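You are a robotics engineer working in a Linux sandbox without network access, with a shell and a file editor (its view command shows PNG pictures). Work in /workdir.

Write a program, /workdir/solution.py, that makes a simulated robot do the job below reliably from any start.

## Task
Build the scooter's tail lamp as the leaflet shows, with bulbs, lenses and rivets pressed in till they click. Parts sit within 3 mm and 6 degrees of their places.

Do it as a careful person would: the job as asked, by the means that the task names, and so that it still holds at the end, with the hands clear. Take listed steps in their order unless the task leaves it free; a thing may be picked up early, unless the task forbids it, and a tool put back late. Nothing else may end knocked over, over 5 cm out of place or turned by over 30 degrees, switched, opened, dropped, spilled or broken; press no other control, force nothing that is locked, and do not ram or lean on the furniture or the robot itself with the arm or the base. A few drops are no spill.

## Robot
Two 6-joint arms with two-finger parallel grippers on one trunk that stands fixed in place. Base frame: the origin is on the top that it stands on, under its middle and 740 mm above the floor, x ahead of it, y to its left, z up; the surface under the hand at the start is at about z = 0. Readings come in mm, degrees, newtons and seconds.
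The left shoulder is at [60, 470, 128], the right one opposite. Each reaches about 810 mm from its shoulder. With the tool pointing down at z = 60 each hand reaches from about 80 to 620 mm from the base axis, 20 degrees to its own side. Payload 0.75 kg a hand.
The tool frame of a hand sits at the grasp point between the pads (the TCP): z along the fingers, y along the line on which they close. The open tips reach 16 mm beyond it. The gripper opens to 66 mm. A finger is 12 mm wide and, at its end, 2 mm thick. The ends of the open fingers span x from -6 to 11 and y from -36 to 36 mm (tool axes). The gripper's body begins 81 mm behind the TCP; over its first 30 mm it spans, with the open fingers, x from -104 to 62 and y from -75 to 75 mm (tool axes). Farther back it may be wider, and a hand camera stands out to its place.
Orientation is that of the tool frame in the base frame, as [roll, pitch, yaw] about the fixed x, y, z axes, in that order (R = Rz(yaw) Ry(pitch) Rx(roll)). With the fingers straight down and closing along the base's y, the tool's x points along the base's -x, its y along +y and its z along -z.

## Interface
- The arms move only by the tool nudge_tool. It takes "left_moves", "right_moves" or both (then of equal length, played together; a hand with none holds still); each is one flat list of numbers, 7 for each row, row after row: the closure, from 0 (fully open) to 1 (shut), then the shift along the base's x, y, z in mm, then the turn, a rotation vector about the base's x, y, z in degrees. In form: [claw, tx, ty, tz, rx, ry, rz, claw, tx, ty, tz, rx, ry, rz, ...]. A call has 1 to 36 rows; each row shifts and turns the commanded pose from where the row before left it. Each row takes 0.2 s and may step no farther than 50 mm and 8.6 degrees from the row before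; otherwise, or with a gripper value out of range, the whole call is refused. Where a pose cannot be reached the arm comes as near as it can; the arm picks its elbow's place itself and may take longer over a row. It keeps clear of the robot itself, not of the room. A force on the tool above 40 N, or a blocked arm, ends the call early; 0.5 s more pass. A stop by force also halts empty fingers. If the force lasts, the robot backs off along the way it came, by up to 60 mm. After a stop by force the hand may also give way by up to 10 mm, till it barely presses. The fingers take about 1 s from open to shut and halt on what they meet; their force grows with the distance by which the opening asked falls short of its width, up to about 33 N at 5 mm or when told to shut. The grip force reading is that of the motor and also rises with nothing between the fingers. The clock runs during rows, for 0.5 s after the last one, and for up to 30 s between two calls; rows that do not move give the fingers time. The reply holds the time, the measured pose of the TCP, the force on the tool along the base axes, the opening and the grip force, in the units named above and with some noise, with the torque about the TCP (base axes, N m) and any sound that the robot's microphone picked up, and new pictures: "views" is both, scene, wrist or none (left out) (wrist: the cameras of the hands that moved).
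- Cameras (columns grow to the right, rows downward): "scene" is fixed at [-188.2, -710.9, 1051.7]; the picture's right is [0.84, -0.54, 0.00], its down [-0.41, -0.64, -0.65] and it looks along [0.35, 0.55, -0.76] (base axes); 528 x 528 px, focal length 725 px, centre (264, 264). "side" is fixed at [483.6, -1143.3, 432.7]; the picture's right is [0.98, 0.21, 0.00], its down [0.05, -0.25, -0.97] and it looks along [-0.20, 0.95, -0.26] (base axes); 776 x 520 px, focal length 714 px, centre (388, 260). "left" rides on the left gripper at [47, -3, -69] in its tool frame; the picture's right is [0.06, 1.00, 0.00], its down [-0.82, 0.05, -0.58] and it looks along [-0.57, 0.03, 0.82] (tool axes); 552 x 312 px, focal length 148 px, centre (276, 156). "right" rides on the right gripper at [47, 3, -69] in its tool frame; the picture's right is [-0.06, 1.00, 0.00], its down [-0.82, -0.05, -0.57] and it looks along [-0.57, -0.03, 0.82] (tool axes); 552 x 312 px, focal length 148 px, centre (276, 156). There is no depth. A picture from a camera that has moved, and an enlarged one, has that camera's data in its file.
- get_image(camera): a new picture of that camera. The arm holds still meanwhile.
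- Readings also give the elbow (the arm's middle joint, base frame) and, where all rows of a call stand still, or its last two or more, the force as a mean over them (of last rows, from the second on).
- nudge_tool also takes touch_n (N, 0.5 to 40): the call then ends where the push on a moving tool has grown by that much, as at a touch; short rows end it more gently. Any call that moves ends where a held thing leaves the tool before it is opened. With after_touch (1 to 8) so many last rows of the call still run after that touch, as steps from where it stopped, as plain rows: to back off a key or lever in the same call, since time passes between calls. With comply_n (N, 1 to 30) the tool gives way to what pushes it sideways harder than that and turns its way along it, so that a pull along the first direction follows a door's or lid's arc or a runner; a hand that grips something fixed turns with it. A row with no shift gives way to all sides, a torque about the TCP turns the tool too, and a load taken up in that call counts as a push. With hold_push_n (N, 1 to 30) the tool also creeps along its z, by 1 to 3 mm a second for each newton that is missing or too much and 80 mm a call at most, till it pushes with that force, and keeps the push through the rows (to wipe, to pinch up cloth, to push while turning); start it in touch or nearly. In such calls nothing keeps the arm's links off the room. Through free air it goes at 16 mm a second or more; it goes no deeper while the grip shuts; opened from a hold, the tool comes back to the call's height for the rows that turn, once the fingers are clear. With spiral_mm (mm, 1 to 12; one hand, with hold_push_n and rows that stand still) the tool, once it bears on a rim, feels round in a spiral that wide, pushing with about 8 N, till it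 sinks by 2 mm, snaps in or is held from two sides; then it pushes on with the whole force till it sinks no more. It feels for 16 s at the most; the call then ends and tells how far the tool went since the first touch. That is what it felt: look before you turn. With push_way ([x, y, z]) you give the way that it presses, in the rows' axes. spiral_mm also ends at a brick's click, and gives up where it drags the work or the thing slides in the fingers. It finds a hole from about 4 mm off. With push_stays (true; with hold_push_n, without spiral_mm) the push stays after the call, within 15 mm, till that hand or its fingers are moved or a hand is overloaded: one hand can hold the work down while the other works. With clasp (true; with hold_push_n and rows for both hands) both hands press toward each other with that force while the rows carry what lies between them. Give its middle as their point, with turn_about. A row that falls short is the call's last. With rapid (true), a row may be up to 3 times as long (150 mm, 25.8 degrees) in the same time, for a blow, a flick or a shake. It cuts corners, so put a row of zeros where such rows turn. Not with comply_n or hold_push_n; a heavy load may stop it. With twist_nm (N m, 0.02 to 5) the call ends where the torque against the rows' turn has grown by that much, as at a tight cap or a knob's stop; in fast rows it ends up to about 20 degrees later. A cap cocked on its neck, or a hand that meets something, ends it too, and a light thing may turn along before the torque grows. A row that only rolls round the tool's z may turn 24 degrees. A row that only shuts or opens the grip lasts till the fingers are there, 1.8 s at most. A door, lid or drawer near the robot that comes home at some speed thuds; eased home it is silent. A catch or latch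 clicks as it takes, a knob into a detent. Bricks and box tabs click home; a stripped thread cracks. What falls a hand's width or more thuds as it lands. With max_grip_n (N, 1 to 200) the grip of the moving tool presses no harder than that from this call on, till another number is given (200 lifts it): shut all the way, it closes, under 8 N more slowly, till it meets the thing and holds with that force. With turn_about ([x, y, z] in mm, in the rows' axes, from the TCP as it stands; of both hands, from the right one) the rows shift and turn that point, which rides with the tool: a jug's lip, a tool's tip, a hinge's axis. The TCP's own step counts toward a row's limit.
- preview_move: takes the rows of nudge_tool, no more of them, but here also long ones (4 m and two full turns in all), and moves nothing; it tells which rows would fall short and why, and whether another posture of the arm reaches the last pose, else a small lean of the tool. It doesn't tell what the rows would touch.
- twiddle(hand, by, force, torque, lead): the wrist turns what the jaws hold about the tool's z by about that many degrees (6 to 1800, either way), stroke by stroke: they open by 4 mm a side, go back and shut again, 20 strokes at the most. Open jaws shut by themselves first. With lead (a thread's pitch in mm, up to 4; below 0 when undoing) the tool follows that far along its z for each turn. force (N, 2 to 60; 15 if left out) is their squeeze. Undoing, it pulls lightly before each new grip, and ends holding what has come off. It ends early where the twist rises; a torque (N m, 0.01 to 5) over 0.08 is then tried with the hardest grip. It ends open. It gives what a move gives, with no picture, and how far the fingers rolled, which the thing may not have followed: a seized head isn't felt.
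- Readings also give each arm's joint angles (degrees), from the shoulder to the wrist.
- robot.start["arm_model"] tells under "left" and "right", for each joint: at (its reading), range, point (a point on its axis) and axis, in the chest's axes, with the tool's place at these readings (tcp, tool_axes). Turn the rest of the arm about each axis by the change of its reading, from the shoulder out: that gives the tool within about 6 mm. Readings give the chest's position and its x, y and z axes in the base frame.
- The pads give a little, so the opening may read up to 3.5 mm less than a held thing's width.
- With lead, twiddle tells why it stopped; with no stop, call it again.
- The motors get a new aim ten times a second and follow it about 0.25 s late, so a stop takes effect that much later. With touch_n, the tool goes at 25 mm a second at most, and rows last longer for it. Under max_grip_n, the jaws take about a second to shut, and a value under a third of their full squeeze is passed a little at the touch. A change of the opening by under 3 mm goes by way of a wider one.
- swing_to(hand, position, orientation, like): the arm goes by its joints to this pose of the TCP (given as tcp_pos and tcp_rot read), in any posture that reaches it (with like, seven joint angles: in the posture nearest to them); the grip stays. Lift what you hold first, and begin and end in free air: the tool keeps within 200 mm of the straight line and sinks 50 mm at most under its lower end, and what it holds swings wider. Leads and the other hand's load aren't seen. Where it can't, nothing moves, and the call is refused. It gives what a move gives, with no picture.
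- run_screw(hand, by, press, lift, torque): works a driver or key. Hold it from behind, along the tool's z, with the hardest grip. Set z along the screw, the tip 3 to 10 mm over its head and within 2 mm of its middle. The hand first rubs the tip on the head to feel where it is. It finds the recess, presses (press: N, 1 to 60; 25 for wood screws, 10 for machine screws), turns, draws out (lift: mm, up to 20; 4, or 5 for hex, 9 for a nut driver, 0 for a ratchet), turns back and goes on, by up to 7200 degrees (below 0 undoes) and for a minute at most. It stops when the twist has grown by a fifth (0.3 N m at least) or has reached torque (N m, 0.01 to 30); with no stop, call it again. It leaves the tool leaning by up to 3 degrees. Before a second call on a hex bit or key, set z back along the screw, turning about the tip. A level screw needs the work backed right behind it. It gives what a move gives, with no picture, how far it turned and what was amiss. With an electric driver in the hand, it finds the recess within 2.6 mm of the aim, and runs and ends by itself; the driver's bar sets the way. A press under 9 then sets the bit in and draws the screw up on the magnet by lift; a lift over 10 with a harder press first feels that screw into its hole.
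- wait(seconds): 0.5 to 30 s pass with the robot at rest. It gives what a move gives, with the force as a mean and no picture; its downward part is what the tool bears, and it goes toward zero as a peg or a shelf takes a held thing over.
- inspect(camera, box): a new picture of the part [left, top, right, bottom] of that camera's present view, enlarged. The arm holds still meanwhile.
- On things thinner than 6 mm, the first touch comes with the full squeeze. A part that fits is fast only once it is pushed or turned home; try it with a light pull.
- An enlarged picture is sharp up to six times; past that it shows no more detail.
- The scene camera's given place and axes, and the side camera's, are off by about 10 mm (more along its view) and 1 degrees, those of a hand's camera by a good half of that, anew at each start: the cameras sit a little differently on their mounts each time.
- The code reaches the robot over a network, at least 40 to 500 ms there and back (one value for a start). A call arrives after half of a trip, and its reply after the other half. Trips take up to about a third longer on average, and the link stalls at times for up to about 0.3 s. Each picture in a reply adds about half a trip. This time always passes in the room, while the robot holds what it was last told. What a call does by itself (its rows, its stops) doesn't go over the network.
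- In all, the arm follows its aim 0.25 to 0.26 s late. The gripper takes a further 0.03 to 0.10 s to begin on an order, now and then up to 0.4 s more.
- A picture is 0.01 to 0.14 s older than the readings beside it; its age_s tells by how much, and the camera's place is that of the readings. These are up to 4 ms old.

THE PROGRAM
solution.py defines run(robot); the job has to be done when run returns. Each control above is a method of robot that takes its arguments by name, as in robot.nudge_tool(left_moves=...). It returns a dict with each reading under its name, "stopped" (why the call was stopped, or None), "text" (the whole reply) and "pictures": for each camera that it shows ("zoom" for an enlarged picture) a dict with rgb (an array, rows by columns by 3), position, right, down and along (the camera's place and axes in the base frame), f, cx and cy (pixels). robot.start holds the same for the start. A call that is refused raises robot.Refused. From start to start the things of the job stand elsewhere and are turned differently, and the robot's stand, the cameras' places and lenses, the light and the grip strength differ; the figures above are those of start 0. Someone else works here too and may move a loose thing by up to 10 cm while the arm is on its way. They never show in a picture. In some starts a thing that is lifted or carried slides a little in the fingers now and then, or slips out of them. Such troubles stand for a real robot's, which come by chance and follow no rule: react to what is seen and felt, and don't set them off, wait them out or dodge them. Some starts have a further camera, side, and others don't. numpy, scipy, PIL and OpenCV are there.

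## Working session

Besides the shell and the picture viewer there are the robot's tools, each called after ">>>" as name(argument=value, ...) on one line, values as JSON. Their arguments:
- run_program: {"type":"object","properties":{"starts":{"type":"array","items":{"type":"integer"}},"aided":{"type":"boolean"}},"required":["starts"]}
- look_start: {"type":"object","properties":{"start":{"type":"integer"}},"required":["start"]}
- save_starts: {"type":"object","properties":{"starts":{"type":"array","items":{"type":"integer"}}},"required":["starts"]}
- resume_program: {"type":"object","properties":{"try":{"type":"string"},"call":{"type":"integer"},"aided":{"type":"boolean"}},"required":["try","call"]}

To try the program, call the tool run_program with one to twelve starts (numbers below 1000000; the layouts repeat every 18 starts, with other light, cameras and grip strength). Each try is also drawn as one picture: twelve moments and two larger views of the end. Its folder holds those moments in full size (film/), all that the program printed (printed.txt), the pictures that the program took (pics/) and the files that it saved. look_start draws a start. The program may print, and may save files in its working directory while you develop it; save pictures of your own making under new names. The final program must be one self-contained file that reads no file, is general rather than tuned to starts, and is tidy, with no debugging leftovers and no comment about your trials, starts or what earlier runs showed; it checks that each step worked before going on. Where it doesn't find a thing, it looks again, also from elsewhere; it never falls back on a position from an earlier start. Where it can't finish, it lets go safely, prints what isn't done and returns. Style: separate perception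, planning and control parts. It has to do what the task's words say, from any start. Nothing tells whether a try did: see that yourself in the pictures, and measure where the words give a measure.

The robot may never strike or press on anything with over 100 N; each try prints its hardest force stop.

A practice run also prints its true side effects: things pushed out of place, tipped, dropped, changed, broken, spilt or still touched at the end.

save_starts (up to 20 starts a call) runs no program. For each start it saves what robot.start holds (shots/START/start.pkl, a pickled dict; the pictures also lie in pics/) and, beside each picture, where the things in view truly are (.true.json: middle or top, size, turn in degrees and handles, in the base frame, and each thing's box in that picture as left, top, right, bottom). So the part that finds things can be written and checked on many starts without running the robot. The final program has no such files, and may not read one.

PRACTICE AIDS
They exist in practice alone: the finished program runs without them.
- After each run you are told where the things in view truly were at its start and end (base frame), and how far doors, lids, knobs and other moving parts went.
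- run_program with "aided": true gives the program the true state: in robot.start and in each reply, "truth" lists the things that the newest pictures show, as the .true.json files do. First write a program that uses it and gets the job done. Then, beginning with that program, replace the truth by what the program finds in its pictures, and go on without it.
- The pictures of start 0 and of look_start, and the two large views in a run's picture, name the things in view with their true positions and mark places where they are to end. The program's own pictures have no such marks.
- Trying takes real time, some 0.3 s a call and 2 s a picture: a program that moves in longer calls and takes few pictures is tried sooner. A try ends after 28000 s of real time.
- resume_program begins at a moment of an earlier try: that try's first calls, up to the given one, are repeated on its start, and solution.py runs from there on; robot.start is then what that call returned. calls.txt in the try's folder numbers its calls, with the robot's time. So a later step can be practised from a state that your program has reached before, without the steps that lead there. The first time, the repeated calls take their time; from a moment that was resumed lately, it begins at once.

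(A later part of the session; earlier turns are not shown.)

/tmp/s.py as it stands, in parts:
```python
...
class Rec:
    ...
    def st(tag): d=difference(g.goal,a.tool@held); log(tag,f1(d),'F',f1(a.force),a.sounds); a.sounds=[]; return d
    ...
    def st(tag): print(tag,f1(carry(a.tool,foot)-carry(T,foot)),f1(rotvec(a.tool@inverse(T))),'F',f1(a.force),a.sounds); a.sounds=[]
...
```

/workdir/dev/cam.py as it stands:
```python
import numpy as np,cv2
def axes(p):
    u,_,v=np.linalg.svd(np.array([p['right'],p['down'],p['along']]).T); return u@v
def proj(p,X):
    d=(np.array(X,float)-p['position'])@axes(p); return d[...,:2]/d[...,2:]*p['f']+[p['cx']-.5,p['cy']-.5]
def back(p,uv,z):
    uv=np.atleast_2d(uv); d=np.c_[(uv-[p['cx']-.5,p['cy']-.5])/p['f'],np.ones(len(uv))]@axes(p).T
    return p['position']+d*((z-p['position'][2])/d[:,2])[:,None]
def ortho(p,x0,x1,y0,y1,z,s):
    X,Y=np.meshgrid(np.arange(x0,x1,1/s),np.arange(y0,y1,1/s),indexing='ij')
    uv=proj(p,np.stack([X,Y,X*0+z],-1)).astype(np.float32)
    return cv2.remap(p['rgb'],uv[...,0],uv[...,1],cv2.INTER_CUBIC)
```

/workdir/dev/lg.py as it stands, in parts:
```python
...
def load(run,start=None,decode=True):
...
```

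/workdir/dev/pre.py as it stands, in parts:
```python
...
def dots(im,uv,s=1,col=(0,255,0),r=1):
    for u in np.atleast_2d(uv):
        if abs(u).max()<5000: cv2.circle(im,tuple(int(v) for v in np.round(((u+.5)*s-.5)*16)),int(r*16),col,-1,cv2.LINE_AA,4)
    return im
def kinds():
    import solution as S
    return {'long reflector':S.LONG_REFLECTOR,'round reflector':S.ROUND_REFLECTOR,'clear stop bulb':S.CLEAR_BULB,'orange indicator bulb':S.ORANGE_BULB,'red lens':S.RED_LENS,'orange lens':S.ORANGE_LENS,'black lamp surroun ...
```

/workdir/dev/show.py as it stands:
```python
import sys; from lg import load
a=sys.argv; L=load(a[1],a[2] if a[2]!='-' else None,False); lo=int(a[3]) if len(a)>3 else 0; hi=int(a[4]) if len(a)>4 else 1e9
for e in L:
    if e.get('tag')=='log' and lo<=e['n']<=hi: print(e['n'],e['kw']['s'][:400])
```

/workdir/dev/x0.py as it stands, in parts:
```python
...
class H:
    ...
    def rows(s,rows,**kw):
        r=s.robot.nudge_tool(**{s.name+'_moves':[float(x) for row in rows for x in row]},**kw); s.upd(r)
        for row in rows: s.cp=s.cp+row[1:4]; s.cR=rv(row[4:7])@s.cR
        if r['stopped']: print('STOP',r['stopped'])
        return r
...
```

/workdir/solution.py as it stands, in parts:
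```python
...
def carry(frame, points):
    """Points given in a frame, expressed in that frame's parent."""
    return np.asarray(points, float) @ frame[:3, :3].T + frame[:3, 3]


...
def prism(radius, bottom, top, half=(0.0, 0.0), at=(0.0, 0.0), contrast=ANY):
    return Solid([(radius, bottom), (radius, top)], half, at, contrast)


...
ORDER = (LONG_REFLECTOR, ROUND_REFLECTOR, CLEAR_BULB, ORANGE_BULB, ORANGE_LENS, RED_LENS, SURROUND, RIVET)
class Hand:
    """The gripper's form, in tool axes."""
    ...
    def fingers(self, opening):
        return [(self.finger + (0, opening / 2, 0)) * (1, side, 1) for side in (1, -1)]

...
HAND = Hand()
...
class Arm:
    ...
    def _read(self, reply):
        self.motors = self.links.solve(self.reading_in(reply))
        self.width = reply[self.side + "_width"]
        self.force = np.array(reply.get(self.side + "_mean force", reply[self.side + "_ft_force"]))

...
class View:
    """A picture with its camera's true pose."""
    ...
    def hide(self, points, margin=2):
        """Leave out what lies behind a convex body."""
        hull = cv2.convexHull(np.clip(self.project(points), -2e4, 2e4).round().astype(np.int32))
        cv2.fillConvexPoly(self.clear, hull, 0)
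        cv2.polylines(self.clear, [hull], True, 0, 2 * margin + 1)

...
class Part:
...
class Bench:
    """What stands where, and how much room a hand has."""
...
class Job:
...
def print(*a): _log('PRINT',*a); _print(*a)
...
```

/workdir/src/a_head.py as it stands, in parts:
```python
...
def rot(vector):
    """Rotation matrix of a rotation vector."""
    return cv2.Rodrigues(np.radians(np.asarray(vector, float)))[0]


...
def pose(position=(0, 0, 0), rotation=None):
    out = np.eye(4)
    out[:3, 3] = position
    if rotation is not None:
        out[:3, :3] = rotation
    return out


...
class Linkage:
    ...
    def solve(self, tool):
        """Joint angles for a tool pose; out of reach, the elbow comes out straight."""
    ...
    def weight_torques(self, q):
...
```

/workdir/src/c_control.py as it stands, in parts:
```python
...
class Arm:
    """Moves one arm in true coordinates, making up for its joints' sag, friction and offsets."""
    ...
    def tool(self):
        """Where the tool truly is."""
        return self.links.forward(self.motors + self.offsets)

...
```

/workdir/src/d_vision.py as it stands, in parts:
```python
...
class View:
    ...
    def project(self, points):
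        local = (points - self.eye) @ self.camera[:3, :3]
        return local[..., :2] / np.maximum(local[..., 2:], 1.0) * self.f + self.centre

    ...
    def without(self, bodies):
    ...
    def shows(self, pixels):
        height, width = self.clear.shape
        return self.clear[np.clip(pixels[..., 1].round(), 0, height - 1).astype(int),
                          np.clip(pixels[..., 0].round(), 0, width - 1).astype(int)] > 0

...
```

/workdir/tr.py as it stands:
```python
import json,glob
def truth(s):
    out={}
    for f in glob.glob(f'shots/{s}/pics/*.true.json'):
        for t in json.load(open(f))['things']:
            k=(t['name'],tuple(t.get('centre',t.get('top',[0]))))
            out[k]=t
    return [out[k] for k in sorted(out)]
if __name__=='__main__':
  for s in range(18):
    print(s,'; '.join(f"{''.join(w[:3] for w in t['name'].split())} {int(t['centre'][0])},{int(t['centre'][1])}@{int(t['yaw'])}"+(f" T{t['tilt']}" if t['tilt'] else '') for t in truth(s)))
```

>>> run_program(starts=[36,37,45,48])

```text
start 36: the program ran to its end; ended at 748 s after 343 calls; force stops 0; side effects: none; picture: runs/014_start36/film.png
truly, at the start (base frame, mm): long reflector middle [185.0, -54.0, 10.0], turned 137.0 degrees; round reflector middle [95.0, 58.0, 10.0], turned 16.0 degrees; round reflector middle [388.0, 143.0, 10.0], turned -45.0 degrees; black lamp surround middle [462.0, -98.0, 7.0], turned -86.0 degrees; clear stop bulb middle [129.0, -155.0, 21.0], turned -7.0 degrees; clear stop bulb middle [332.0, -98.0, 21.0], turned 94.0 degrees; orange indicator bulb middle [236.0, 104.0, 19.0], turned -123.0 degrees; orange indicator bulb middle [146.0, -280.0, 19.0], turned -5.0 degrees; red lens middle [266.0, 278.0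, 24.0], turned -140.0 degrees; orange lens middle [324.0, 57.0, 24.0], turned 53.0 degrees; orange lens middle [434.0, 224.0, 24.0], turned -140.0 degrees; push rivet middle [389.0, -111.0, 12.0], turned -4.0 degrees; push rivet middle [450.0, -298.0, 12.0], turned -175.0 degrees; bulb board middle [304.0, -255.0, 10.0], turned -90.0 degrees; large lapped valve middle [274.0, -405.0, 40.0], turned -90.0 degrees; tail lamp leaflet middle [640.0, 31.0, 133.0], turned -93.0 degrees
truly, at the end (base frame, mm): long reflector middle [263.0, -39.0, 44.0], turned 90.0 degrees; round reflector middle [264.0, -115.0, 44.0], turned 1.0 degrees; round reflector middle [263.0, 36.0, 44.0], turned -60.0 degrees; black lamp surround middle [263.0, -39.0, 41.0], turned -90.0 degrees; clear stop bulb middle [263.0, -60.0, 57.0], turned -90.0 degrees; clear stop bulb middle [263.0, -20.0, 57.0], turned 90.0 degrees; orange indicator bulb middle [263.0, 36.0, 55.0], turned -90.0 degrees; orange indicator bulb middle [263.0, -116.0, 55.0], turned -90.0 degrees; red lens middle [263.0, -40.0, 58.0], turned 90.0 degrees; orange lens middle [263.0, 36.0, 58.0], turned -7.0 degrees; orange lens middle [263.0, -116.0, 58.0], turned -156.0 degrees; push rivet middle [263.0, -157.0, 37.0], turned 40.0 degrees; push rivet middle [263.0, 77.0, 37.0], turned -116.0 degrees; large lapped valve middle [274.0, -405.0, 40.0], turned -90.0 degrees; small lapped valve middle [274.0, -465.0, 40.0], turned -90.0 degrees; piston box middle [275.0, 460.0, 25.0], turned -86.0 degrees
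truly, parts that move: brown carton right top flap turns from 90 (shut) to 0 (open) degrees: -0 at the start, -0 to -0 on the way, -0 at the end
orange lens: the fingers do not get down beside it
orange lens: it lies badly in the hand
The tail lamp is built.

start 37: the program ran to its end; ended at 760 s after 347 calls; force stops 0; side effects: none; picture: runs/014_start37/film.png
truly, at the start (base frame, mm): long reflector middle [397.0, -145.0, 10.0], turned -105.0 degrees; round reflector middle [131.0, -33.0, 10.0], turned 60.0 degrees; round reflector middle [385.0, 161.0, 10.0], turned -62.0 degrees; black lamp surround middle [493.0, 6.0, 7.0], turned 90.0 degrees; clear stop bulb middle [181.0, 38.0, 21.0], turned -15.0 degrees; clear stop bulb middle [120.0, -148.0, 21.0], turned -143.0 degrees; orange indicator bulb middle [156.0, -300.0, 19.0], turned 131.0 degrees; orange indicator bulb middle [205.0, -128.0, 19.0], turned -138.0 degrees; red lens middle [343.0, 26.0, 24.0], turned -68.0 degrees; orange lens middle [270.0, 240.0, 24.0], turned -57.0 degrees; orange lens middle [136.0, 160.0, 24.0], turned -66.0 degrees; push rivet middle [305.0, -80.0, 12.0], turned 46.0 degrees; push rivet middle [456.0, -287.0, 12.0], turned -27.0 degrees; large lapped valve middle [274.0, -405.0, 40.0], turned -90.0 degrees; bulb board middle [303.0, -255.0, 10.0], turned -90.0 degrees; red rubber seal middle [380.0, -433.0, 14.0], turned -90.0 degrees
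truly, at the end (base frame, mm): long reflector middle [263.0, -40.0, 44.0], turned -90.0 degrees; round reflector middle [263.0, -117.0, 44.0], turned 45.0 degrees; round reflector middle [263.0, 36.0, 44.0], turned -77.0 degrees; black lamp surround middle [263.0, -40.0, 41.0], turned 90.0 degrees; clear stop bulb middle [263.0, -60.0, 57.0], turned -90.0 degrees; clear stop bulb middle [263.0, -20.0, 57.0], turned -92.0 degrees; orange indicator bulb middle [263.0, -116.0, 55.0], turned 92.0 degrees; orange indicator bulb middle [263.0, 36.0, 55.0], turned -90.0 degrees; red lens middle [263.0, -40.0, 58.0], turned -90.0 degrees; orange lens middle [263.0, 36.0, 58.0], turned -117.0 degrees; orange lens middle [263.0, -116.0, 58.0], turned -81.0 degrees; push rivet middle [263.0, -157.0, 37.0], turned -58.0 degrees; push rivet middle [263.0, 77.0, 37.0], turned 33.0 degrees; large lapped valve middle [274.0, -405.0, 40.0], turned -90.0 degrees; small lapped valve middle [274.0, -465.0, 40.0], turned -90.0 degrees; piston box middle [275.0, 460.0, 25.0], turned -86.0 degrees
truly, parts that move: brown carton back top flap turns from 90 (shut) to 0 (open) degrees: 0 at the start, 0 to 0 on the way, 0 at the end
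orange lens: it lies badly in the hand
surround: the fingers do not get down beside it
The tail lamp is built.

start 45: the program ran to its end; ended at 829 s after 362 calls; force stops 0; side effects: none; picture: runs/014_start45/film.png
truly, at the start (base frame, mm): long reflector middle [160.0, -327.0, 10.0], turned -4.0 degrees; round reflector middle [381.0, -154.0, 10.0], turned -21.0 degrees; round reflector middle [146.0, 29.0, 10.0], turned -158.0 degrees; black lamp surround middle [465.0, -40.0, 7.0], turned -90.0 degrees; clear stop bulb middle [306.0, -3.0, 21.0], turned -89.0 degrees; clear stop bulb middle [188.0, -145.0, 21.0], turned -152.0 degrees; orange indicator bulb middle [435.0, -279.0, 19.0], turned 65.0 degrees; orange indicator bulb middle [278.0, -235.0, 27.0], turned 143.0 degrees; red lens middle [321.0, 81.0, 24.0], turned 137.0 degrees; orange lens middle [302.0, 277.0, 24.0], turned 146.0 degrees; orange lens middle [458.0, 155.0, 24.0], turned -138.0 degrees; push rivet middle [384.0, -71.0, 12.0], turned 134.0 degrees; push rivet middle [447.0, -226.0, 12.0], turned 15.0 degrees; large lapped valve middle [274.0, -405.0, 40.0], turned -90.0 degrees; bulb board middle [304.0, -249.0, 10.0], turned -91.0 degrees; red rubber seal middle [380.0, -433.0, 14.0], turned -90.0 degrees
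truly, at the end (base frame, mm): long reflector middle [263.0, -40.0, 44.0], turned 90.0 degrees; round reflector middle [263.0, -115.0, 44.0], turned -6.0 degrees; round reflector middle [263.0, 36.0, 44.0], turned -142.0 degrees; black lamp surround middle [263.0, -40.0, 41.0], turned 90.0 degrees; clear stop bulb middle [263.0, -60.0, 57.0], turned -90.0 degrees; clear stop bulb middle [263.0, -20.0, 57.0], turned -90.0 degrees; orange indicator bulb middle [263.0, -116.0, 55.0], turned 90.0 degrees; orange indicator bulb middle [263.0, 36.0, 55.0], turned 89.0 degrees; red lens middle [263.0, -40.0, 58.0], turned 90.0 degrees; orange lens middle [263.0, 36.0, 58.0], turned -4.0 degrees; orange lens middle [263.0, -116.0, 58.0], turned -123.0 degrees; push rivet middle [263.0, -157.0, 37.0], turned 179.0 degrees; push rivet middle [263.0, 77.0, 37.0], turned 75.0 degrees; large lapped valve middle [274.0, -405.0, 40.0], turned -90.0 degrees; small lapped valve middle [274.0, -465.0, 40.0], turned -90.0 degrees; piston box middle [275.0, 460.0, 25.0], turned -86.0 degrees
truly, parts that move: brown carton right top flap turns from 90 (shut) to 0 (open) degrees: -0 at the start, -0 to -0 on the way, -0 at the end
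clear bulb: the fingers do not get down beside it
orange lens: it lies badly in the hand
surround: the fingers do not get down beside it
The tail lamp is built.

start 48: the program ran to its end; ended at 856 s after 411 calls; force stops 7, the hardest at 55 N; side effects: pc leaflet was pushed out of place; picture: runs/014_start48/film.png
truly, at the start (base frame, mm): long reflector middle [332.0, -66.0, 10.0], turned 128.0 degrees; round reflector middle [174.0, 29.0, 10.0], turned -46.0 degrees; round reflector middle [227.0, -154.0, 10.0], turned -172.0 degrees; black lamp surround middle [443.0, -46.0, 7.0], turned 94.0 degrees; clear stop bulb middle [436.0, -211.0, 21.0], turned -158.0 degrees; clear stop bulb middle [359.0, -147.0, 21.0], turned -1.0 degrees; orange indicator bulb middle [151.0, -58.0, 19.0], turned 83.0 degrees; orange indicator bulb middle [115.0, -70.0, 19.0], turned 106.0 degrees; red lens middle [372.0, 204.0, 24.0], turned 44.0 degrees; orange lens middle [301.0, 104.0, 24.0], turned 18.0 degrees; orange lens middle [161.0, 173.0, 24.0], turned 65.0 degrees; push rivet middle [75.0, -62.0, 12.0], turned -125.0 degrees; push rivet middle [78.0, -261.0, 12.0], turned 88.0 degrees; bulb board middle [304.0, -255.0, 10.0], turned -90.0 degrees; large lapped valve middle [274.0, -405.0, 40.0], turned -90.0 degrees; hollow dowel middle [225.0, -405.0, 18.0], turned -90.0 degrees
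truly, at the end (base frame, mm): long reflector middle [263.0, -40.0, 44.0], turned 90.0 degrees; round reflector middle [263.0, 37.0, 44.0], turned -29.0 degrees; round reflector middle [263.0, -115.0, 44.0], turned -142.0 degrees; black lamp surround middle [263.0, -39.0, 41.0], turned 90.0 degrees; clear stop bulb middle [263.0, -60.0, 57.0], turned -90.0 degrees; clear stop bulb middle [263.0, -20.0, 57.0], turned 89.0 degrees; orange indicator bulb middle [263.0, -116.0, 55.0], turned 91.0 degrees; orange indicator bulb middle [263.0, 36.0, 55.0], turned 87.0 degrees; red lens middle [263.0, -40.0, 58.0], turned -90.0 degrees; orange lens middle [263.0, 36.0, 58.0], turned 77.0 degrees; orange lens middle [263.0, -116.0, 58.0], turned 124.0 degrees; push rivet middle [75.0, -62.0, 12.0], turned -125.0 degrees; push rivet middle [263.0, -157.0, 37.0], turned 81.0 degrees; large lapped valve middle [274.0, -405.0, 40.0], turned -90.0 degrees; small lapped valve middle [274.0, -465.0, 40.0], turned -90.0 degrees; piston box middle [275.0, 460.0, 25.0], turned -86.0 degrees
truly, parts that move: brown carton right top flap turns from 90 (shut) to 0 (open) degrees: -0 at the start, -0 to -0 on the way, -0 at the end
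orange lens: it lies badly in the hand
surround: stopped in row 10 (right hand): the held thing left the tool; the commanded pose is now the measured one
rivet: it is not where it was
rivet: there is no way to take it
rivet: there is no way to take it
rivet: there is no way to take it
rivet: stopped in row 5 (left hand): the force on the tool passed its limit at 55 N (the readings are from after the stop); the commanded pose is now the measured one
rivet: stopped in row 5 (left hand): the force on the tool passed its limit at 46 N (the readings are from after the stop); the commanded pose is now the measured one
rivet: stopped in row 5 (left hand): the force on the tool passed its limit at 45 N (the readings are from after the stop); the commanded pose is now the measured one
rivet: stopped in row 5 (left hand): the force on the tool passed its limit at 48 N (the readings are from after the stop); the commanded pose is now the measured one
rivet: stopped in row 5 (left hand): the force on the tool passed its limit at 42 N (the readings are from after the stop); the commanded pose is now the measured one
rivet: stopped in row 5 (left hand): the force on the tool passed its limit at 51 N (the readings are from after the stop); the commanded pose is now the measured one
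rivet: stopped in row 5 (left hand): the force on the tool passed its limit at 45 N (the readings are from after the stop); the commanded pose is now the measured one
Cannot finish: a rivet will not go in
Not done: rivet not fitted
```

```bash
cd /workdir && ./py dev/show.py 14 36 | cut -c1-110; echo; ./py dev/show.py 14 48 290 | cut -c1-150
```

```text
46 housing 262.3 -41.6 -0.7 89.4 [10, 10]
73 find 13 views tip (0,) want 13 got 13 
73 == long reflector
75 locate 0.5 0.0 0.3 -0.0 -0.0 -0.2 z 0.0 like 0.91 sup 0.87/0.87/0.87#2
77 took left 184 -55 10 lean 10 cost 9.3 w 34.8
80 inhand 0.8 0.2 -0.1 0.3 0.4 -0.1 sup 0.79/0.79/0.79#1
88 pressed long reflector err 0.3 -0.2 0.4 u 0 uv 0.3 0.2 left []
91 sits long reflector sup 0.69/0.69/0.69#1
91 == round reflector
93 locate -0.4 0.1 -0.2 0.0 0.0 -0.0 z -0.2 like 0.98 sup 0.98/0.98/0.98#2
95 took left 390 140 10 lean 10 cost 4.7 w 34.8
98 inhand -0.3 0.1 2.2 -0.8 -1.6 0.1 sup 0.63/0.65/0.19#36
105 pressed round reflector err -0.9 0.4 -1.1 u 76 uv -0.6 -0.7 left []
108 sits round reflector sup 0.69/0.69/0.69#1
108 == round reflector
111 locate -0.4 -0.4 1.5 -0.0 0.0 -0.0 z -0.1 like 0.90 sup 0.58/0.90/0.90#7
113 took right 95 58 10 lean 0 cost 5.2 w 34.4
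116 inhand 0.1 0.1 -0.4 -0.2 -0.2 -0.1 sup 0.86/0.86/0.86#1
124 pressed round reflector err -0.7 -0.1 0.2 u -76 uv 0.5 -0.5 right []
127 sits round reflector sup 0.55/0.55/0.55#1
127 == clear bulb
129 locate -0.3 -0.2 1.2 -0.0 -0.0 93.5 z -0.8 like 1.00 sup 0.96/0.96/0.62#14
133 took right 330 -101 20 lean 10 cost 8.0 w 18.5
136 inhand -0.3 0.1 -0.2 -0.2 0.8 -0.0 sup 0.97/0.97/0.90#2
141 pressed clear bulb err 0.4 -0.1 0.4 u 20 uv -0.3 0.3 right ['snap']
144 sits clear bulb sup 0.84/0.84/0.84#1
144 == clear bulb
146 locate 0.3 -0.3 0.2 0.0 -0.0 172.3 z -0.5 like 1.00 sup 0.98/0.98/0.95#14
151 took right 127 -156 20 lean 10 cost 8.3 w 18.1
154 inhand -0.3 0.2 0.1 0.1 0.3 0.3 sup 0.90/0.90/0.89#2
159 pressed clear bulb err 0.1 0.0 0.2 u -20 uv -0.1 0.1 right ['snap']
162 sits clear bulb sup 0.90/0.90/0.90#1
162 == orange bulb
165 locate 0.2 -0.1 0.1 -0.0 -0.0 55.7 z -0.6 like 1.00 sup 1.00/1.00/0.55#14
170 took left 237 103 17 lean 10 cost 7.9 w 13.3
173 inhand 3.6 0.2 -0.6 33.1 -0.2 176.7 sup 0.96/0.96/0.71#14
179 pressed orange bulb err -0.5 -0.0 0.0 u 76 uv -0.3 -0.4 left ['snap']
182 sits orange bulb sup 0.96/0.96/0.96#1
182 == orange bulb
185 locate 0.1 -0.2 1.5 0.0 -0.0 174.6 z -0.4 like 0.96 sup 0.90/0.90/0.77#14
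188 took right 143 -281 18 lean 0 cost 8.6 w 13.3
191 inhand -0.6 0.1 0.4 -0.0 0.8 0.1 sup 1.00/1.00/0.77#14
196 pressed orange bulb err -0.6 0.1 0.2 u -76 uv 0.2 -0.5 right ['snap']
199 sits orange bulb sup 0.88/0.88/0.88#1
199 == orange lens
202 locate 0.4 0.0 -0.1 -0.0 -0.0 0.0 z -1.2 like 0.74 sup 0.87/0.88/0.88#2
206 PRINT orange lens: the fingers do not get down beside it
207 == orange lens
209 locate -0.1 0.0 0.1 0.0 -0.0 0.0 z -1.1 like 0.80 sup 0.81/0.81/0.78#2
211 took left 437 220 23 lean 10 cost 2.8 w 44.8
214 inhand -0.2 0.1 0.3 -0.0 -0.3 0.0 sup 0.93/0.93/0.93#1
222 pressed orange lens err -0.1 -0.1 -0.1 u 76 uv -0.2 0.1 left []
222 PRINT orange lens: it lies badly in the hand
223 PUTDOWN 340 -30 0 0
225 inhand -0.0 -0.0 0.0 -0.2 0.1 0.2 sup 0.94/0.94/0.94#1
230 == orange lens
233 locate -0.0 0.1 -0.5 0.0 -0.0 0.0 z -0.5 like 0.81 sup 1.00/1.00/0.99#2
236 took right 340 -30 23 lean 10 cost 2.7 w 44.4
239 inhand 0.7 0.1 0.1 0.0 0.3 -0.1 sup 0.78/0.78/0.78#1
247 pressed orange lens err -0.2 0.1 0.1 u -76 uv 0.2 -0.1 right ['snap']
250 sits orange lens sup 0.95/0.95/0.95#1
250 == orange lens
253 locate 0.2 -0.6 -0.8 -0.0 -0.0 0.0 z -0.8 like 0.83 sup 0.99/1.00/1.00#2
255 took left 324 54 23 lean 10 cost 3.0 w 44.4
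258 inhand 0.9 0.1 0.2 -0.1 0.2 0.2 sup 1.00/1.00/1.00#1
264 pressed orange lens err -0.5 0.3 -0.1 u 76 uv -0.3 -0.5 left ['snap']
267 sits orange lens sup 1.00/1.00/1.00#1
267 == red lens
269 locate -0.5 0.3 4.7 0.0 0.0 0.2 z -0.3 like 0.91 sup 0.91/0.91/0.90#2
273 took left 269 277 24 lean 10 cost 8.4 w 44.8
276 inhand -0.2 0.2 -0.6 -0.1 0.1 -0.1 sup 0.75/0.75/0.75#1
284 pressed red lens err -0.4 -0.2 0.8 u 0 uv -0.4 0.1 left ['snap']
287 sits red lens sup 0.89/0.89/0.89#1
287 == surround
290 locate 0.7 0.5 -1.5 -0.0 -0.0 -0.4 z -0.4 like 0.72 sup 0.81/0.81/0.80#2
293 took right 460 -101 6 lean 10 cost 8.1 w 54.0
296 inhand -0.4 0.1 -0.2 0.0 -0.0 0.1 sup 0.93/0.93/0.93#1
302 pressed surround err -0.6 -0.1 0.6 u 0 uv 0.6 -0.1 right []
305 sits surround sup 0.85/0.85/0.85#1
305 == rivet
307 locate -0.6 0.0 -0.1 0.0 -0.0 -0.0 z -0.0 like 0.88 sup 0.89/0.89/0.89#2
312 took right 388 -114 12 lean 10 cost 7.3 w 14.4
315 inhand 0.5 0.2 0.1 0.0 -0.1 0.0 sup 0.79/0.79/0.79#1
321 pressed rivet err 0.5 -0.2 0.2 u -117 uv -0.5 -0.2 right ['snap']
324 sits rivet sup 0.89/0.89/0.89#1
324 == rivet
326 locate -0.6 -0.2 -0.0 0.0 -0.0 0.0 z -0.1 like 0.84 sup 0.84/0.84/0.84#2
328 took right 447 -301 12 lean 10 cost 8.9 w 14.4
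331 inhand 0.3 0.1 -0.1 -0.5 -0.1 0.1 sup 0.80/0.80/0.80#1
337 pressed rivet err 0.5 0.6 0.4 u 117 uv -0.5 0.6 right ['snap']
340 sits rivet sup 0.65/0.65/0.65#1
342 sits surround sup 0.80/0.80/0.80#1
342 sits red lens sup 1.00/1.00/1.00#1
342 sits rivet sup 0.76/0.76/0.76#1
342 sits rivet sup 0.82/0.82/0.82#1
342 sits orange lens sup 0.92/0.92/0.92#1
342 sits orange lens sup 0.81/0.81/0.81#1
343 PRINT The tail lamp is built.
343 cpu 102

290 took right 443 -48 8 lean 10 cost 7.0 w 54.0
291 PRINT surround: stopped in row 10 (right hand): the held thing left the tool; the commanded pose is now the measured one
295 == surround
299 find 2 views tip (0,) want 2 got 1 [('surround', '438 -51 10')]
301 locate 0.3 -0.6 -2.1 -0.0 -0.0 -0.1 z 1.0 like 0.72 sup 0.84/0.84/0.83#2
303 took right 438 -51 7 lean 10 cost 6.9 w 54.0
306 inhand -0.2 -0.1 -0.8 0.2 0.2 -0.1 sup 0.90/0.90/0.90#1
312 pressed surround err -0.1 -0.6 0.8 u -0 uv 0.1 -0.6 right []
315 sits surround sup 0.67/0.67/0.67#1
315 == rivet
317 locate 0.3 -0.7 -0.4 -0.0 -0.0 -0.0 z -0.0 like 0.92 sup 0.84/0.84/0.84#2
320 took right 76 -262 12 lean 10 cost 7.8 w 14.4
323 inhand -0.1 -0.2 -0.5 0.0 0.1 -0.0 sup 0.69/0.74/0.74#4
331 pressed rivet err 0.4 -0.9 0.7 u -117 uv -0.4 -0.9 right ['snap']
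334 sits rivet sup 0.84/0.84/0.84#1
334 == rivet
361 find 13 views tip (0,) want 1 got 0 []
361 find 13 views tip (90,) want 1 got 1 [('rivet', '549 482 9')]
363 locate None sup 0.31/0.32/0.22#7
363 PRINT rivet: it is not where it was
363 == rivet
367 find 2 views tip (0,) want 1 got 0 []
367 find 2 views tip (90,) want 1 got 1 [('rivet', '624 682 8')]
367 PRINT rivet: there is no way to take it
367 == rivet
371 find 2 views tip (0,) want 1 got 0 []
371 find 2 views tip (90,) want 1 got 1 [('rivet', '787 733 8')]
371 PRINT rivet: there is no way to take it
371 == rivet
375 find 2 views tip (0,) want 1 got 1 [('rivet', '877 588 11')]
375 PRINT rivet: there is no way to take it
375 == rivet
378 PRINT rivet: stopped in row 5 (left hand): the force on the tool passed its limit at 55 N (the readings are from after the stop); the commanded po
380 == rivet
383 PRINT rivet: stopped in row 5 (left hand): the force on the tool passed its limit at 46 N (the readings are from after the stop); the commanded po
385 == rivet
388 PRINT rivet: stopped in row 5 (left hand): the force on the tool passed its limit at 45 N (the readings are from after the stop); the commanded po
390 == rivet
393 PRINT rivet: stopped in row 5 (left hand): the force on the tool passed its limit at 48 N (the readings are from after the stop); the commanded po
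395 == rivet
398 PRINT rivet: stopped in row 5 (left hand): the force on the tool passed its limit at 42 N (the readings are from after the stop); the commanded po
400 == rivet
403 PRINT rivet: stopped in row 5 (left hand): the force on the tool passed its limit at 51 N (the readings are from after the stop); the commanded po
405 == rivet
408 PRINT rivet: stopped in row 5 (left hand): the force on the tool passed its limit at 45 N (the readings are from after the stop); the commanded po
408 PRINT Cannot finish: a rivet will not go in
411 PRINT Not done: rivet not fitted
411 cpu 158
```

View /workdir/runs/014_start48/film.png

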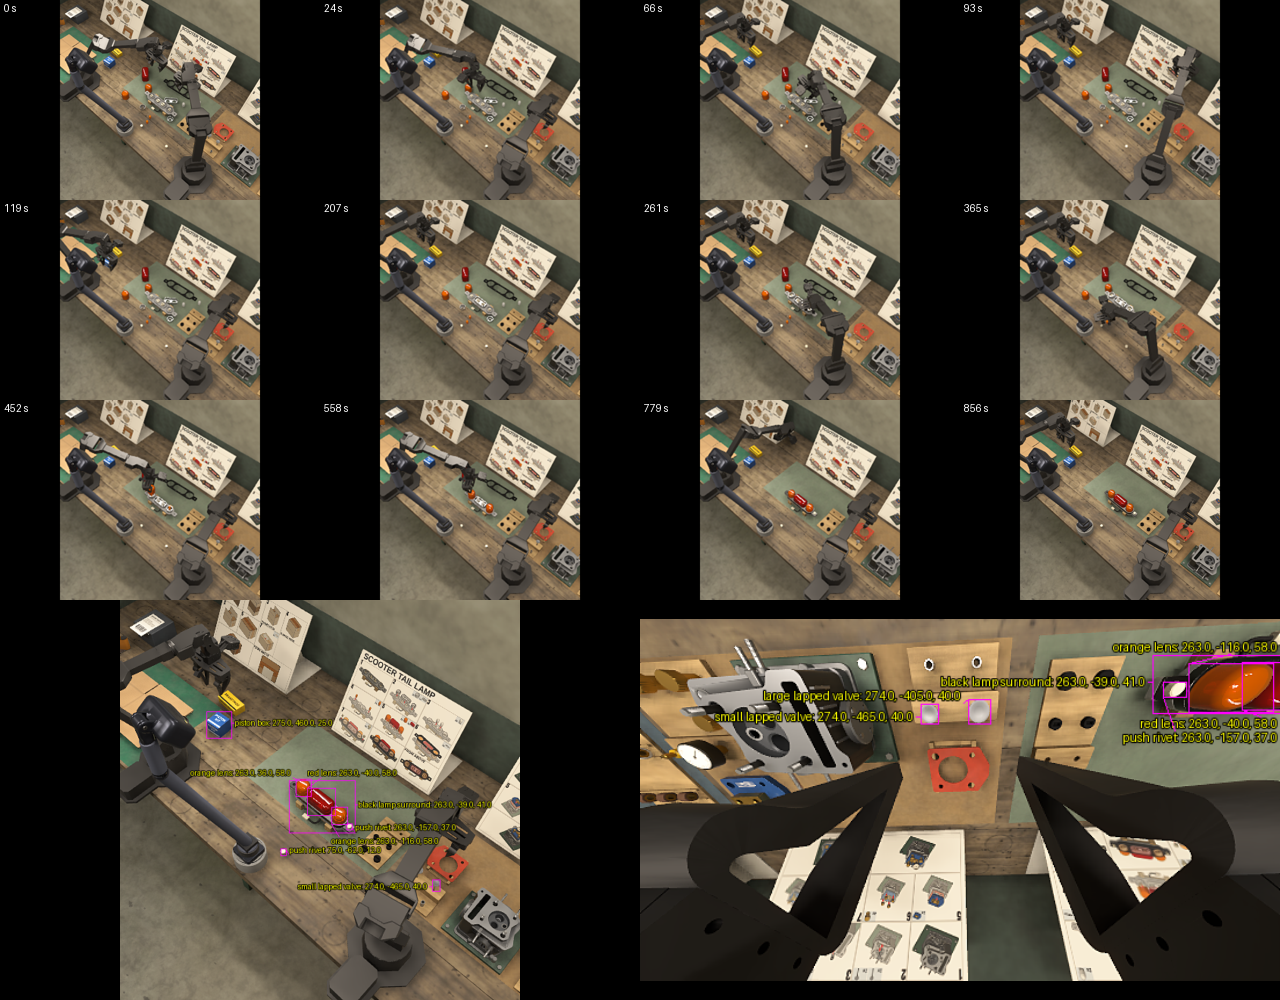

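```bash
cd /workdir && cat > dev/rp.py <<'E'
"""helpers to replay logged views"""
from pre import *
import solution as S
from solution import *
from tr import truth
KN=kinds(); BYNAME={k.name:k for k in ORDER}
def views(L):
    out=[]
    for e in L:
        if e['name']=='inspect': p=e['r']['pictures']['zoom']
        if e.get('tag')=='view':
            kw=e['kw']; v=View(p,kw['camera'],kw['grey']); v.tool=kw['tool']; v.n=e['n']; v.side=kw['what']; v.picture=p
            for f in HAND.fingers(kw['w']): v.hide(carry(v.tool,f[f[:,2]>-55]))
            v.fits=[]; out.append(v)
        if e.get('tag')=='fit': out[-1].fits.append(e['kw'])
    return out
class _R: pass
def job_at(L,n):
    r=_R(); r.start=L[0]['r']; j=Job(r); sts=[e for e in L if e.get('tag')=='state']; st=([e for e in sts if e['n']<=n] or sts[:1])[-1]['kw']
    for a,s in zip(j.arms,st['arms']): a.offsets=s[0]
    for c,s in zip(j.cameras.values(),st['cams']): c.mount,c.given_mount,c.given_shift,c.greys=s
    j.bench=Bench(st['housing'],j.arms); j.bench.parts=[Part(BYNAME[k],f,pl) for k,f,pl in st['parts']]
    j.bench.leaflets=[(f,prism(1,0,305,(29,h),(30,0))) for f,h in st['leaf']]
    return j
def calls(L,lo,hi):
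    j=job_at(L,lo)
    for e in L:
        if not lo<=e['n']<=hi: continue
        if e.get('tag')=='log': print(e['n'],'   ',e['kw']['s'][:150])
        if e['name']=='nudge_tool':
            a=[a for a in j.arms if a.side+'_moves' in e['kw']][0]; a._read(e['r']); rows=np.reshape(e['kw'][a.side+'_moves'],(-1,7))
            print(e['n'],a.side[0],len(rows),'sum',rows[:,1:4].sum(0).round(1),'pad',carry(a.tool,Hand.PAD).round(1),'w',a.width,'F',a.force.round(),'q',a.motors.round(),e['r'].get('heard') or '',(e['r']['stopped'] or '')[:60])
if __name__=='__main__':
    a=sys.argv; calls(load(a[1],a[2],False),int(a[3]),int(a[4]))
E
./py dev/rp.py 14 36 200 211; for s in 37 45; do ./py dev/show.py 14 $s | grep -n "do not get" ; done
```

```text
200 r 15 sum [  19.8 -317.5  119.3] pad [ 277.2 -429.7  220.9] w 65.9 F [-1. -0.  0.] q [ 11. -15. 103.   0.  90.  13.]  
201 l 14 sum [ 163.7 -203.4 -139.8] pad [436.8 217.5  71.6] w 59.9 F [ 1. -0.  0.] q [-32.  28.  86.  -2.  57.  -4.]  
202     locate 0.4 0.0 -0.1 -0.0 -0.0 0.0 z -1.2 like 0.74 sup 0.87/0.88/0.88#2
203 l 12 sum [  1.7   0.  -49. ] pad [435.2 221.1  21.9] w 59.9 F [-2.  1. -1.] q [-32.  32.  90.  -1.  50.  -5.]  
204 l 5 sum [ 0. -0.  0.] pad [438.7 218.4  25. ] w 59.9 F [ 2. -1. -0.] q [-32.  32.  90.  -2.  49.  -5.]  
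205 l 6 sum [-0.9  0.6 -0.8] pad [435.8 220.8  20.7] w 59.9 F [ 3. -1. -2.] q [-32.  32.  91.  -1.  49.  -5.]  
206 l 8 sum [ 1.8 -1.6  3.2] pad [438.6 217.4  26.9] w 59.9 F [ 3. -1. -0.] q [-32.  32.  90.  -2.  50.  -5.]  
206     PRINT orange lens: the fingers do not get down beside it
207 l 11 sum [-1.2 -1.1 71.9] pad [438.8 217.9  98.2] w 59.9 F [ 2. -0. -0.] q [-32.  26.  83.  -2.  61.  -4.]  
207     == orange lens
208 l 11 sum [ -1.3   3.  -25.8] pad [436.5 219.7  71.4] w 59.9 F [ 0. -0. -1.] q [-35.  29.  85.   5.  60. -40.]  
209     locate -0.1 0.0 0.1 0.0 -0.0 0.0 z -1.1 like 0.80 sup 0.81/0.81/0.78#2
210 l 12 sum [  1.2   0.  -48.8] pad [436.8 219.6  23. ] w 59.9 F [ 2. -2.  0.] q [-35.  33.  89.   5.  52. -41.]  
211 l 3 sum [0. 0. 0.] pad [437.2 219.   22.9] w 44.8 F [ 2. -1. -0.] q [-35.  33.  89.   5.  52. -41.]  
211     took left 437 220 23 lean 10 cost 2.8 w 44.8
75:289 PRINT surround: the fingers do not get down beside it
30:148 PRINT clear bulb: the fingers do not get down beside it
79:292 PRINT surround: the fingers do not get down beside it
```

```bash
cd /workdir && cat > /tmp/v.py <<'E'
from rp import *
L=load(14,48); V=views(L)[20:33]; j=job_at(L,0); ims=[]
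for v in V:
    u=v.project(np.array([[75,-62,12.]]))
    if v.shows(u)[0]:
        w=v.without(j.bench.fixed); im=big(v); im[w.clear==0]//=3; ims.append(dots(im,u+(0,14))); print(v.eye,w.shows(u))
cv2.imwrite('v/a.png',np.vstack(ims))
E
./py /tmp/v.py
```

```text
[ 88.15   0.06 331.1 ] [ True]
```

View /workdir/v/a.png

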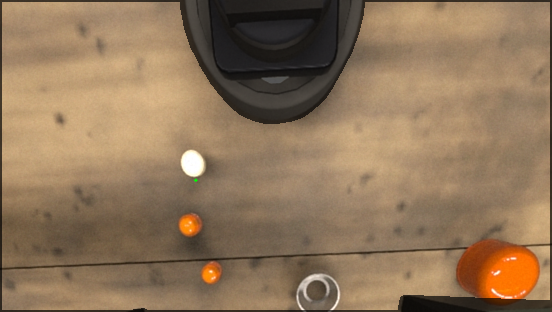

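```bash
cd /workdir && ./py dev/rp.py 14 37 284 294; ./py dev/rp.py 14 45 143 155;  ./py dev/rp.py 14 45 287 297
```

```text
284 l 20 sum [ 224.7 -378.2 -138.1] pad [496.3  42.4  65.7] w 66.0 F [ 5. -4.  1.] q [-38.  60.  33. -18.  76.  55.]  
285     locate -0.3 -0.0 -1.4 -0.0 -0.0 0.1 z 0.2 like 0.80 sup 0.82/0.82/0.82#2
286 l 13 sum [  1.7  -1.5 -55.1] pad [497.4  46.8   9.3] w 66.0 F [ 2. -0. -1.] q [-38.  62.  41. -19.  68.  58.]  
287 l 5 sum [0. 0. 0.] pad [499.   44.9  12.4] w 66.0 F [ 3. -2. -1.] q [-38.  62.  40. -18.  68.  58.]  
288 l 5 sum [-0.7  0.  -0.7] pad [496.   44.2  10. ] w 66.0 F [ 3. -2. -0.] q [-38.  62.  41. -19.  67.  58.]  
289 l 6 sum [1.9 0.7 1.5] pad [499.   47.1  12.8] w 66.0 F [-0. -0. -0.] q [-38.  62.  40. -18.  68.  58.]  
289     PRINT surround: the fingers do not get down beside it
290 l 11 sum [-2.5  3.3 86.3] pad [499.5  46.8  99.6] w 66.0 F [ 0.  0. -0.] q [-38.  59.  29. -17.  81.  54.]  
290     == surround
291 l 19 sum [-225.1  375.7  106.1] pad [277.3 433.  221.6] w 66.0 F [-0. -0. -0.] q [ -9. -15. 104.  -2.  93.  -9.]  
292 r 20 sum [ 217.5  393.2 -140.7] pad [497.7 -37.4  67.4] w 66.0 F [5. 4. 1.] q [ 40.  61.  31.  16.  76. -52.]  
293     locate 1.6 0.1 -0.1 -0.0 0.0 -0.2 z 0.1 like 0.66 sup 0.73/0.73/0.73#2
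294 r 13 sum [  1.1   3.  -55.3] pad [496.1 -37.3   8.8] w 66.0 F [-2. -2.  0.] q [ 40.  64.  37.  16.  68. -54.]  
143 r 3 sum [0. 0. 0.] pad [258.2 -22.1  64.1] w 26.2 F [ 0.  1. -1.] q [ 63.  37.  74.   8.  61. -42.]  
144 r 9 sum [-1.2 -0.2 39.8] pad [258.6 -21.  105.3] w 26.2 F [ 1.  2. -0.] q [ 63.  35.  69.   8.  67. -41.]  
145     sits clear bulb sup 0.97/0.97/0.97#1
145     == clear bulb
146 r 26 sum [ 49.8  16.2 -38.1] pad [301.4  -4.7  67. ] w 45.1 F [-3. -4. -1.] q [55. 54. 45. 20. 87. 70.]  
147     locate 0.2 -0.6 1.8 -0.0 -0.0 90.7 z 0.6 like 1.00 sup 1.00/1.00/0.65#14
148 r 12 sum [ -0.8   0.8 -37.1] pad [299.5  -3.   33.4] w 33.7 F [-1.  0.  5.] q [59. 53. 52. 11. 76. 72.]  
148     PRINT clear bulb: the fingers do not get down beside it
149 r 11 sum [-3.4 -0.2 69.7] pad [298.8  -2.5  99. ] w 34.1 F [ 0.  2. -0.] q [59. 50. 45. 11. 86. 74.]  
149     == clear bulb
150 r 32 sum [ -0.3  -0.  -29.4] pad [301.5  -5.3  67.1] w 45.1 F [-1. -1. -2.] q [  55.   54.   44.   19.   87. -110.]  
151     locate 0.1 -0.3 0.4 -0.0 0.0 -0.0 z 1.0 like 1.00 sup 1.00/1.00/0.96#14
152 r 11 sum [  1.2   0.8 -38.6] pad [302.2  -4.3  28.8] w 34.1 F [ 1.  0. -2.] q [  55.   56.   48.   19.   81. -111.]  
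153 r 3 sum [0. 0. 0.] pad [302.5  -4.1  28.8] w 18.1 F [ 2.  2. -0.] q [  55.   56.   48.   19.   81. -111.]  
153     took right 302 -4 21 lean 20 cost 20.0 w 18.1
154 r 10 sum [-0.7 -0.9 56.7] pad [303.2  -4.3  85.7] w 18.1 F [ 1. -1.  0.] q [  55.   54.   42.   19.   90. -108.]  
155 r 13 sum [-43.2 -57.5   2.6] pad [258.9 -60.5  92.2] w 18.1 F [1. 2. 1.] q [  56.   37.   69.   20.   79. -111.]  
287 r 15 sum [202.   18.5 -38.5] pad [461.5 -44.   62.3] w 65.8 F [ 2.  2. -1.] q [ 44.  59.  34.   8.  79. -44.]  
288     locate 2.6 -0.7 -3.2 -0.0 -0.0 0.3 z 0.7 like 0.68 sup 0.83/0.83/0.73#2
289 r 13 sum [  1.9   3.6 -54.7] pad [459.9 -38.2   9.8] w 65.8 F [0. 1. 0.] q [ 45.  62.  39.   8.  70. -45.]  
290 r 4 sum [0. 0. 0.] pad [462.5 -38.6  11.2] w 65.8 F [ 3.  3. -0.] q [ 45.  62.  39.   8.  70. -45.]  
291 r 5 sum [-0.7 -0.2 -0.2] pad [459.2 -40.4  10.7] w 65.8 F [-3. -3. -1.] q [ 45.  62.  40.   8.  71. -45.]  
292 r 7 sum [2.2 1.3 0.5] pad [463.9 -37.4  10.2] w 65.8 F [4. 5. 0.] q [ 45.  63.  37.   8.  71. -45.]  
292     PRINT surround: the fingers do not get down beside it
293 r 11 sum [-0.8 -1.2 86.7] pad [464.  -37.6  97.8] w 65.8 F [5. 3. 1.] q [ 45.  62.  23.   7.  87. -43.]  
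293     == surround
294 r 19 sum [-181.7 -397.3  108.3] pad [ 277.1 -430.6  221.2] w 65.8 F [ 0. -0. -0.] q [ 10. -14. 103.   0.  89.  13.]  
295 l 20 sum [ 179.9 -433.7 -141.8] pad [459.4   2.2  69.6] w 66.0 F [ 2. -2.  1.] q [-45.  60.  33. -13.  72.  47.]  
296     locate -7.5 -0.6 -0.4 -0.0 0.0 -0.4 z 0.3 like 0.70 sup 0.77/0.77/0.65#2
297 l 19 sum [-179.9  433.7  141.8] pad [277.2 431.  219.8] w 66.0 F [-1.  0. -2.] q [-10. -14. 104.   2.  89. -11.]  
```

```bash
cd /workdir && cat > dev/jr.py <<'E'
from rp import *
def resid(run,s):
    L=load(run,s,False); r=_R(); r.start=L[0]['r']; arms={k:Arm(r,k) for k in('left','right')}; cmd={}; out={k:[] for k in arms}
    for e in L:
        kw=e['kw']
        if e['name']=='swing_to': cmd[kw['hand']]=pose(kw['position'],Rotation.from_euler('xyz',kw['orientation'],degrees=True).as_matrix()); arms[kw['hand']]._read(e['r'])
        if e['name']=='nudge_tool':
            for k in list(cmd):
                rows=np.reshape(kw.get(k+'_moves',[]),(-1,7))
                if not len(rows): continue
                a=arms[k]; Q=[]
                for row in rows: cmd[k]=pose(cmd[k][:3,3]+row[1:4],rot(row[4:])@cmd[k][:3,:3]); Q.append(a.links.solve(cmd[k]))
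                q0=a.motors; a._read(e['r'])
                if e['r']['stopped']: del cmd[k]; continue
                if len(Q)>3 and abs(Q[-1]-Q[-2]).max()>.1 and abs(Q[-3]-Q[-2]).max()<.3:
                    out[k].append(dict(n=e['n'],q=a.motors,q0=q0,Q=np.array(Q),load=a.links.weight_torques(a.motors),z=a.tool[2,3]))
    return out
if __name__=='__main__':
  for run,s in [(11,0),(12,3),(12,8),(14,36),(14,37),(14,45),(14,48)]:
    for k,D in resid(run,s).items():
        res=np.array([d['q']-d['Q'][-2] for d in D]); ld=np.array([d['load'] for d in D]); sag=Arm.SAG+Arm.SAG_PER_NM*ld; band=Arm.BAND+Arm.BAND_PER_NM*abs(ld)
        way=np.array([d['Q'][-2]-d['Q'][-1] for d in D])/band; res=res-sag; txt=''
        for jn in range(6):
            m=abs(way[:,jn])>.8; A=np.c_[-np.sign(way[m,jn])*band[m,jn],np.ones(m.sum())]
            x=least_squares(lambda x:A@x-res[m,jn],[1,0],loss='soft_l1',f_scale=.05).x
            txt+=f' | {x[0]:.2f} {x[1]:+.2f} ±{1.48*np.median(abs(A@x-res[m,jn])):.2f}'
        print(f'{s:2d}',k[0],f'{len(D):3d}',txt)
E
./py dev/jr.py
```

```text
Traceback (most recent call last):
  File "/workdir/dev/jr.py", line 20, in <module>
    for k,D in resid(run,s).items():
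               ~~~~~^^^^^^^
  File "/workdir/dev/jr.py", line 3, in resid
    L=load(run,s,False); r=_R(); r.start=L[0]['r']; arms={k:Arm(r,k) for k in('left','right')}; cmd={}; out={k:[] for k in arms}
                           ^^
NameError: name '_R' is not defined
```

```bash
cd /workdir && sed -i 's/_R\b/Stub/g' dev/rp.py dev/jr.py && ./py dev/jr.py
```

```text
Traceback (most recent call last):
  File "/workdir/dev/jr.py", line 21, in <module>
    res=np.array([d['q']-d['Q'][-2] for d in D]); ld=np.array([d['load'] for d in D]); sag=Arm.SAG+Arm.SAG_PER_NM*ld; band=Arm.BAND+Arm.BAND_PER_NM*abs(ld)
                                                                                                   ~~~~~~~~~~~~~~^~~
ValueError: operands could not be broadcast together with shapes (6,) (0,) 
```

```bash
cd /workdir && sed -i 's/(11,0),/(9,0),(13,19),(13,22),(13,27),(13,28),/' dev/jr.py && ./py dev/jr.py
```

```text
 0 l  90  | 0.97 -0.01 ±0.08 | 0.99 -0.08 ±0.10 | 0.86 +0.09 ±0.15 | 0.95 +0.02 ±0.11 | 0.72 -0.12 ±0.15 | 0.87 +0.04 ±0.17
 0 r 122  | 0.95 +0.03 ±0.10 | 0.98 -0.05 ±0.12 | 0.79 +0.07 ±0.17 | 0.75 -0.11 ±0.14 | 1.08 -0.08 ±0.13 | 0.80 +0.11 ±0.17
19 l  18  | 0.79 +0.01 ±0.08 | 0.97 +0.02 ±0.17 | 0.72 +0.00 ±0.15 | 1.11 -0.01 ±0.12 | 0.73 -0.03 ±0.15 | 0.88 -0.08 ±0.13
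19 r  21  | 1.19 +0.01 ±0.09 | 0.96 -0.01 ±0.11 | 0.81 +0.01 ±0.12 | 0.57 -0.05 ±0.07 | 1.09 -0.10 ±0.13 | 0.80 -0.02 ±0.17
22 l  18  | 1.06 -0.01 ±0.08 | 0.94 -0.02 ±0.12 | 0.87 +0.07 ±0.14 | 0.89 +0.06 ±0.08 | 0.33 -0.12 ±0.17 | 0.56 -0.06 ±0.12
22 r  21  | 1.17 +0.02 ±0.09 | 0.99 -0.08 ±0.16 | 0.71 +0.08 ±0.26 | 0.68 -0.02 ±0.11 | 0.25 -0.15 ±0.11 | 0.89 +0.07 ±0.15
27 l  18  | 0.84 +0.05 ±0.11 | 0.88 -0.01 ±0.15 | 0.86 +0.04 ±0.19 | 0.99 +0.01 ±0.11 | 0.51 -0.07 ±0.12 | 0.81 +0.03 ±0.25
27 r  21  | 0.80 +0.02 ±0.11 | 0.88 -0.01 ±0.16 | 0.83 +0.04 ±0.22 | 0.91 -0.05 ±0.14 | 0.77 -0.10 ±0.18 | 0.99 +0.01 ±0.15
28 l  18  | 0.91 +0.03 ±0.14 | 0.91 -0.08 ±0.11 | 0.97 -0.01 ±0.10 | 0.45 -0.01 ±0.11 | 0.57 -0.10 ±0.16 | 1.09 +0.05 ±0.10
28 r  21  | 1.05 +0.02 ±0.10 | 0.91 +0.04 ±0.12 | 0.88 -0.02 ±0.15 | 0.72 +0.05 ±0.12 | 1.10 -0.03 ±0.18 | 0.91 -0.01 ±0.18
 3 l  58  | 0.77 +0.01 ±0.09 | 1.01 -0.02 ±0.10 | 0.67 +0.06 ±0.14 | 0.86 +0.03 ±0.11 | 0.58 -0.05 ±0.24 | 0.84 +0.05 ±0.17
 3 r 202  | 0.90 +0.05 ±0.08 | 1.04 -0.06 ±0.10 | 0.80 +0.13 ±0.15 | 0.87 -0.06 ±0.14 | 0.87 -0.14 ±0.17 | 0.88 +0.00 ±0.16
 8 l 137  | 0.99 -0.01 ±0.06 | 1.03 +0.03 ±0.10 | 0.81 -0.05 ±0.13 | 0.77 +0.00 ±0.14 | 1.31 +0.03 ±0.20 | 0.82 +0.01 ±0.19
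 8 r 135  | 1.07 +0.02 ±0.09 | 1.01 -0.08 ±0.10 | 0.75 +0.13 ±0.17 | 0.87 -0.05 ±0.14 | 1.09 -0.14 ±0.17 | 0.77 -0.03 ±0.17
36 l  83  | 0.81 +0.03 ±0.13 | 0.92 -0.08 ±0.12 | 0.85 +0.10 ±0.18 | 0.70 -0.05 ±0.07 | 0.50 -0.07 ±0.21 | 0.70 +0.08 ±0.19
36 r  98  | 0.88 +0.02 ±0.15 | 0.92 -0.06 ±0.13 | 0.78 +0.09 ±0.17 | 0.80 -0.05 ±0.12 | 0.69 -0.06 ±0.18 | 0.82 +0.11 ±0.18
37 l  58  | 0.70 -0.04 ±0.18 | 0.95 -0.08 ±0.12 | 0.72 +0.06 ±0.15 | 0.78 +0.04 ±0.12 | 0.82 -0.08 ±0.25 | 0.77 -0.03 ±0.23
37 r 130  | 0.86 +0.01 ±0.10 | 0.99 -0.12 ±0.15 | 0.69 +0.14 ±0.19 | 0.59 -0.04 ±0.10 | 0.67 -0.14 ±0.17 | 0.57 -0.06 ±0.18
45 l  50  | 0.62 +0.07 ±0.10 | 0.98 -0.08 ±0.16 | 0.81 +0.16 ±0.22 | 0.63 -0.03 ±0.14 | 0.60 -0.15 ±0.21 | 0.74 -0.01 ±0.23
45 r 143  | 0.67 -0.01 ±0.13 | 0.93 -0.05 ±0.16 | 0.82 +0.05 ±0.22 | 0.71 +0.01 ±0.13 | 0.63 +0.00 ±0.24 | 0.74 +0.06 ±0.19
48 l  81  | 0.64 -0.01 ±0.15 | 1.02 -0.08 ±0.15 | 0.73 +0.13 ±0.22 | 0.54 +0.05 ±0.13 | 0.56 -0.11 ±0.29 | 0.75 -0.14 ±0.18
48 r 124  | 0.71 -0.00 ±0.16 | 0.97 -0.11 ±0.14 | 0.72 +0.16 ±0.18 | 0.76 -0.07 ±0.14 | 0.61 -0.18 ±0.24 | 0.61 +0.05 ±0.17
```

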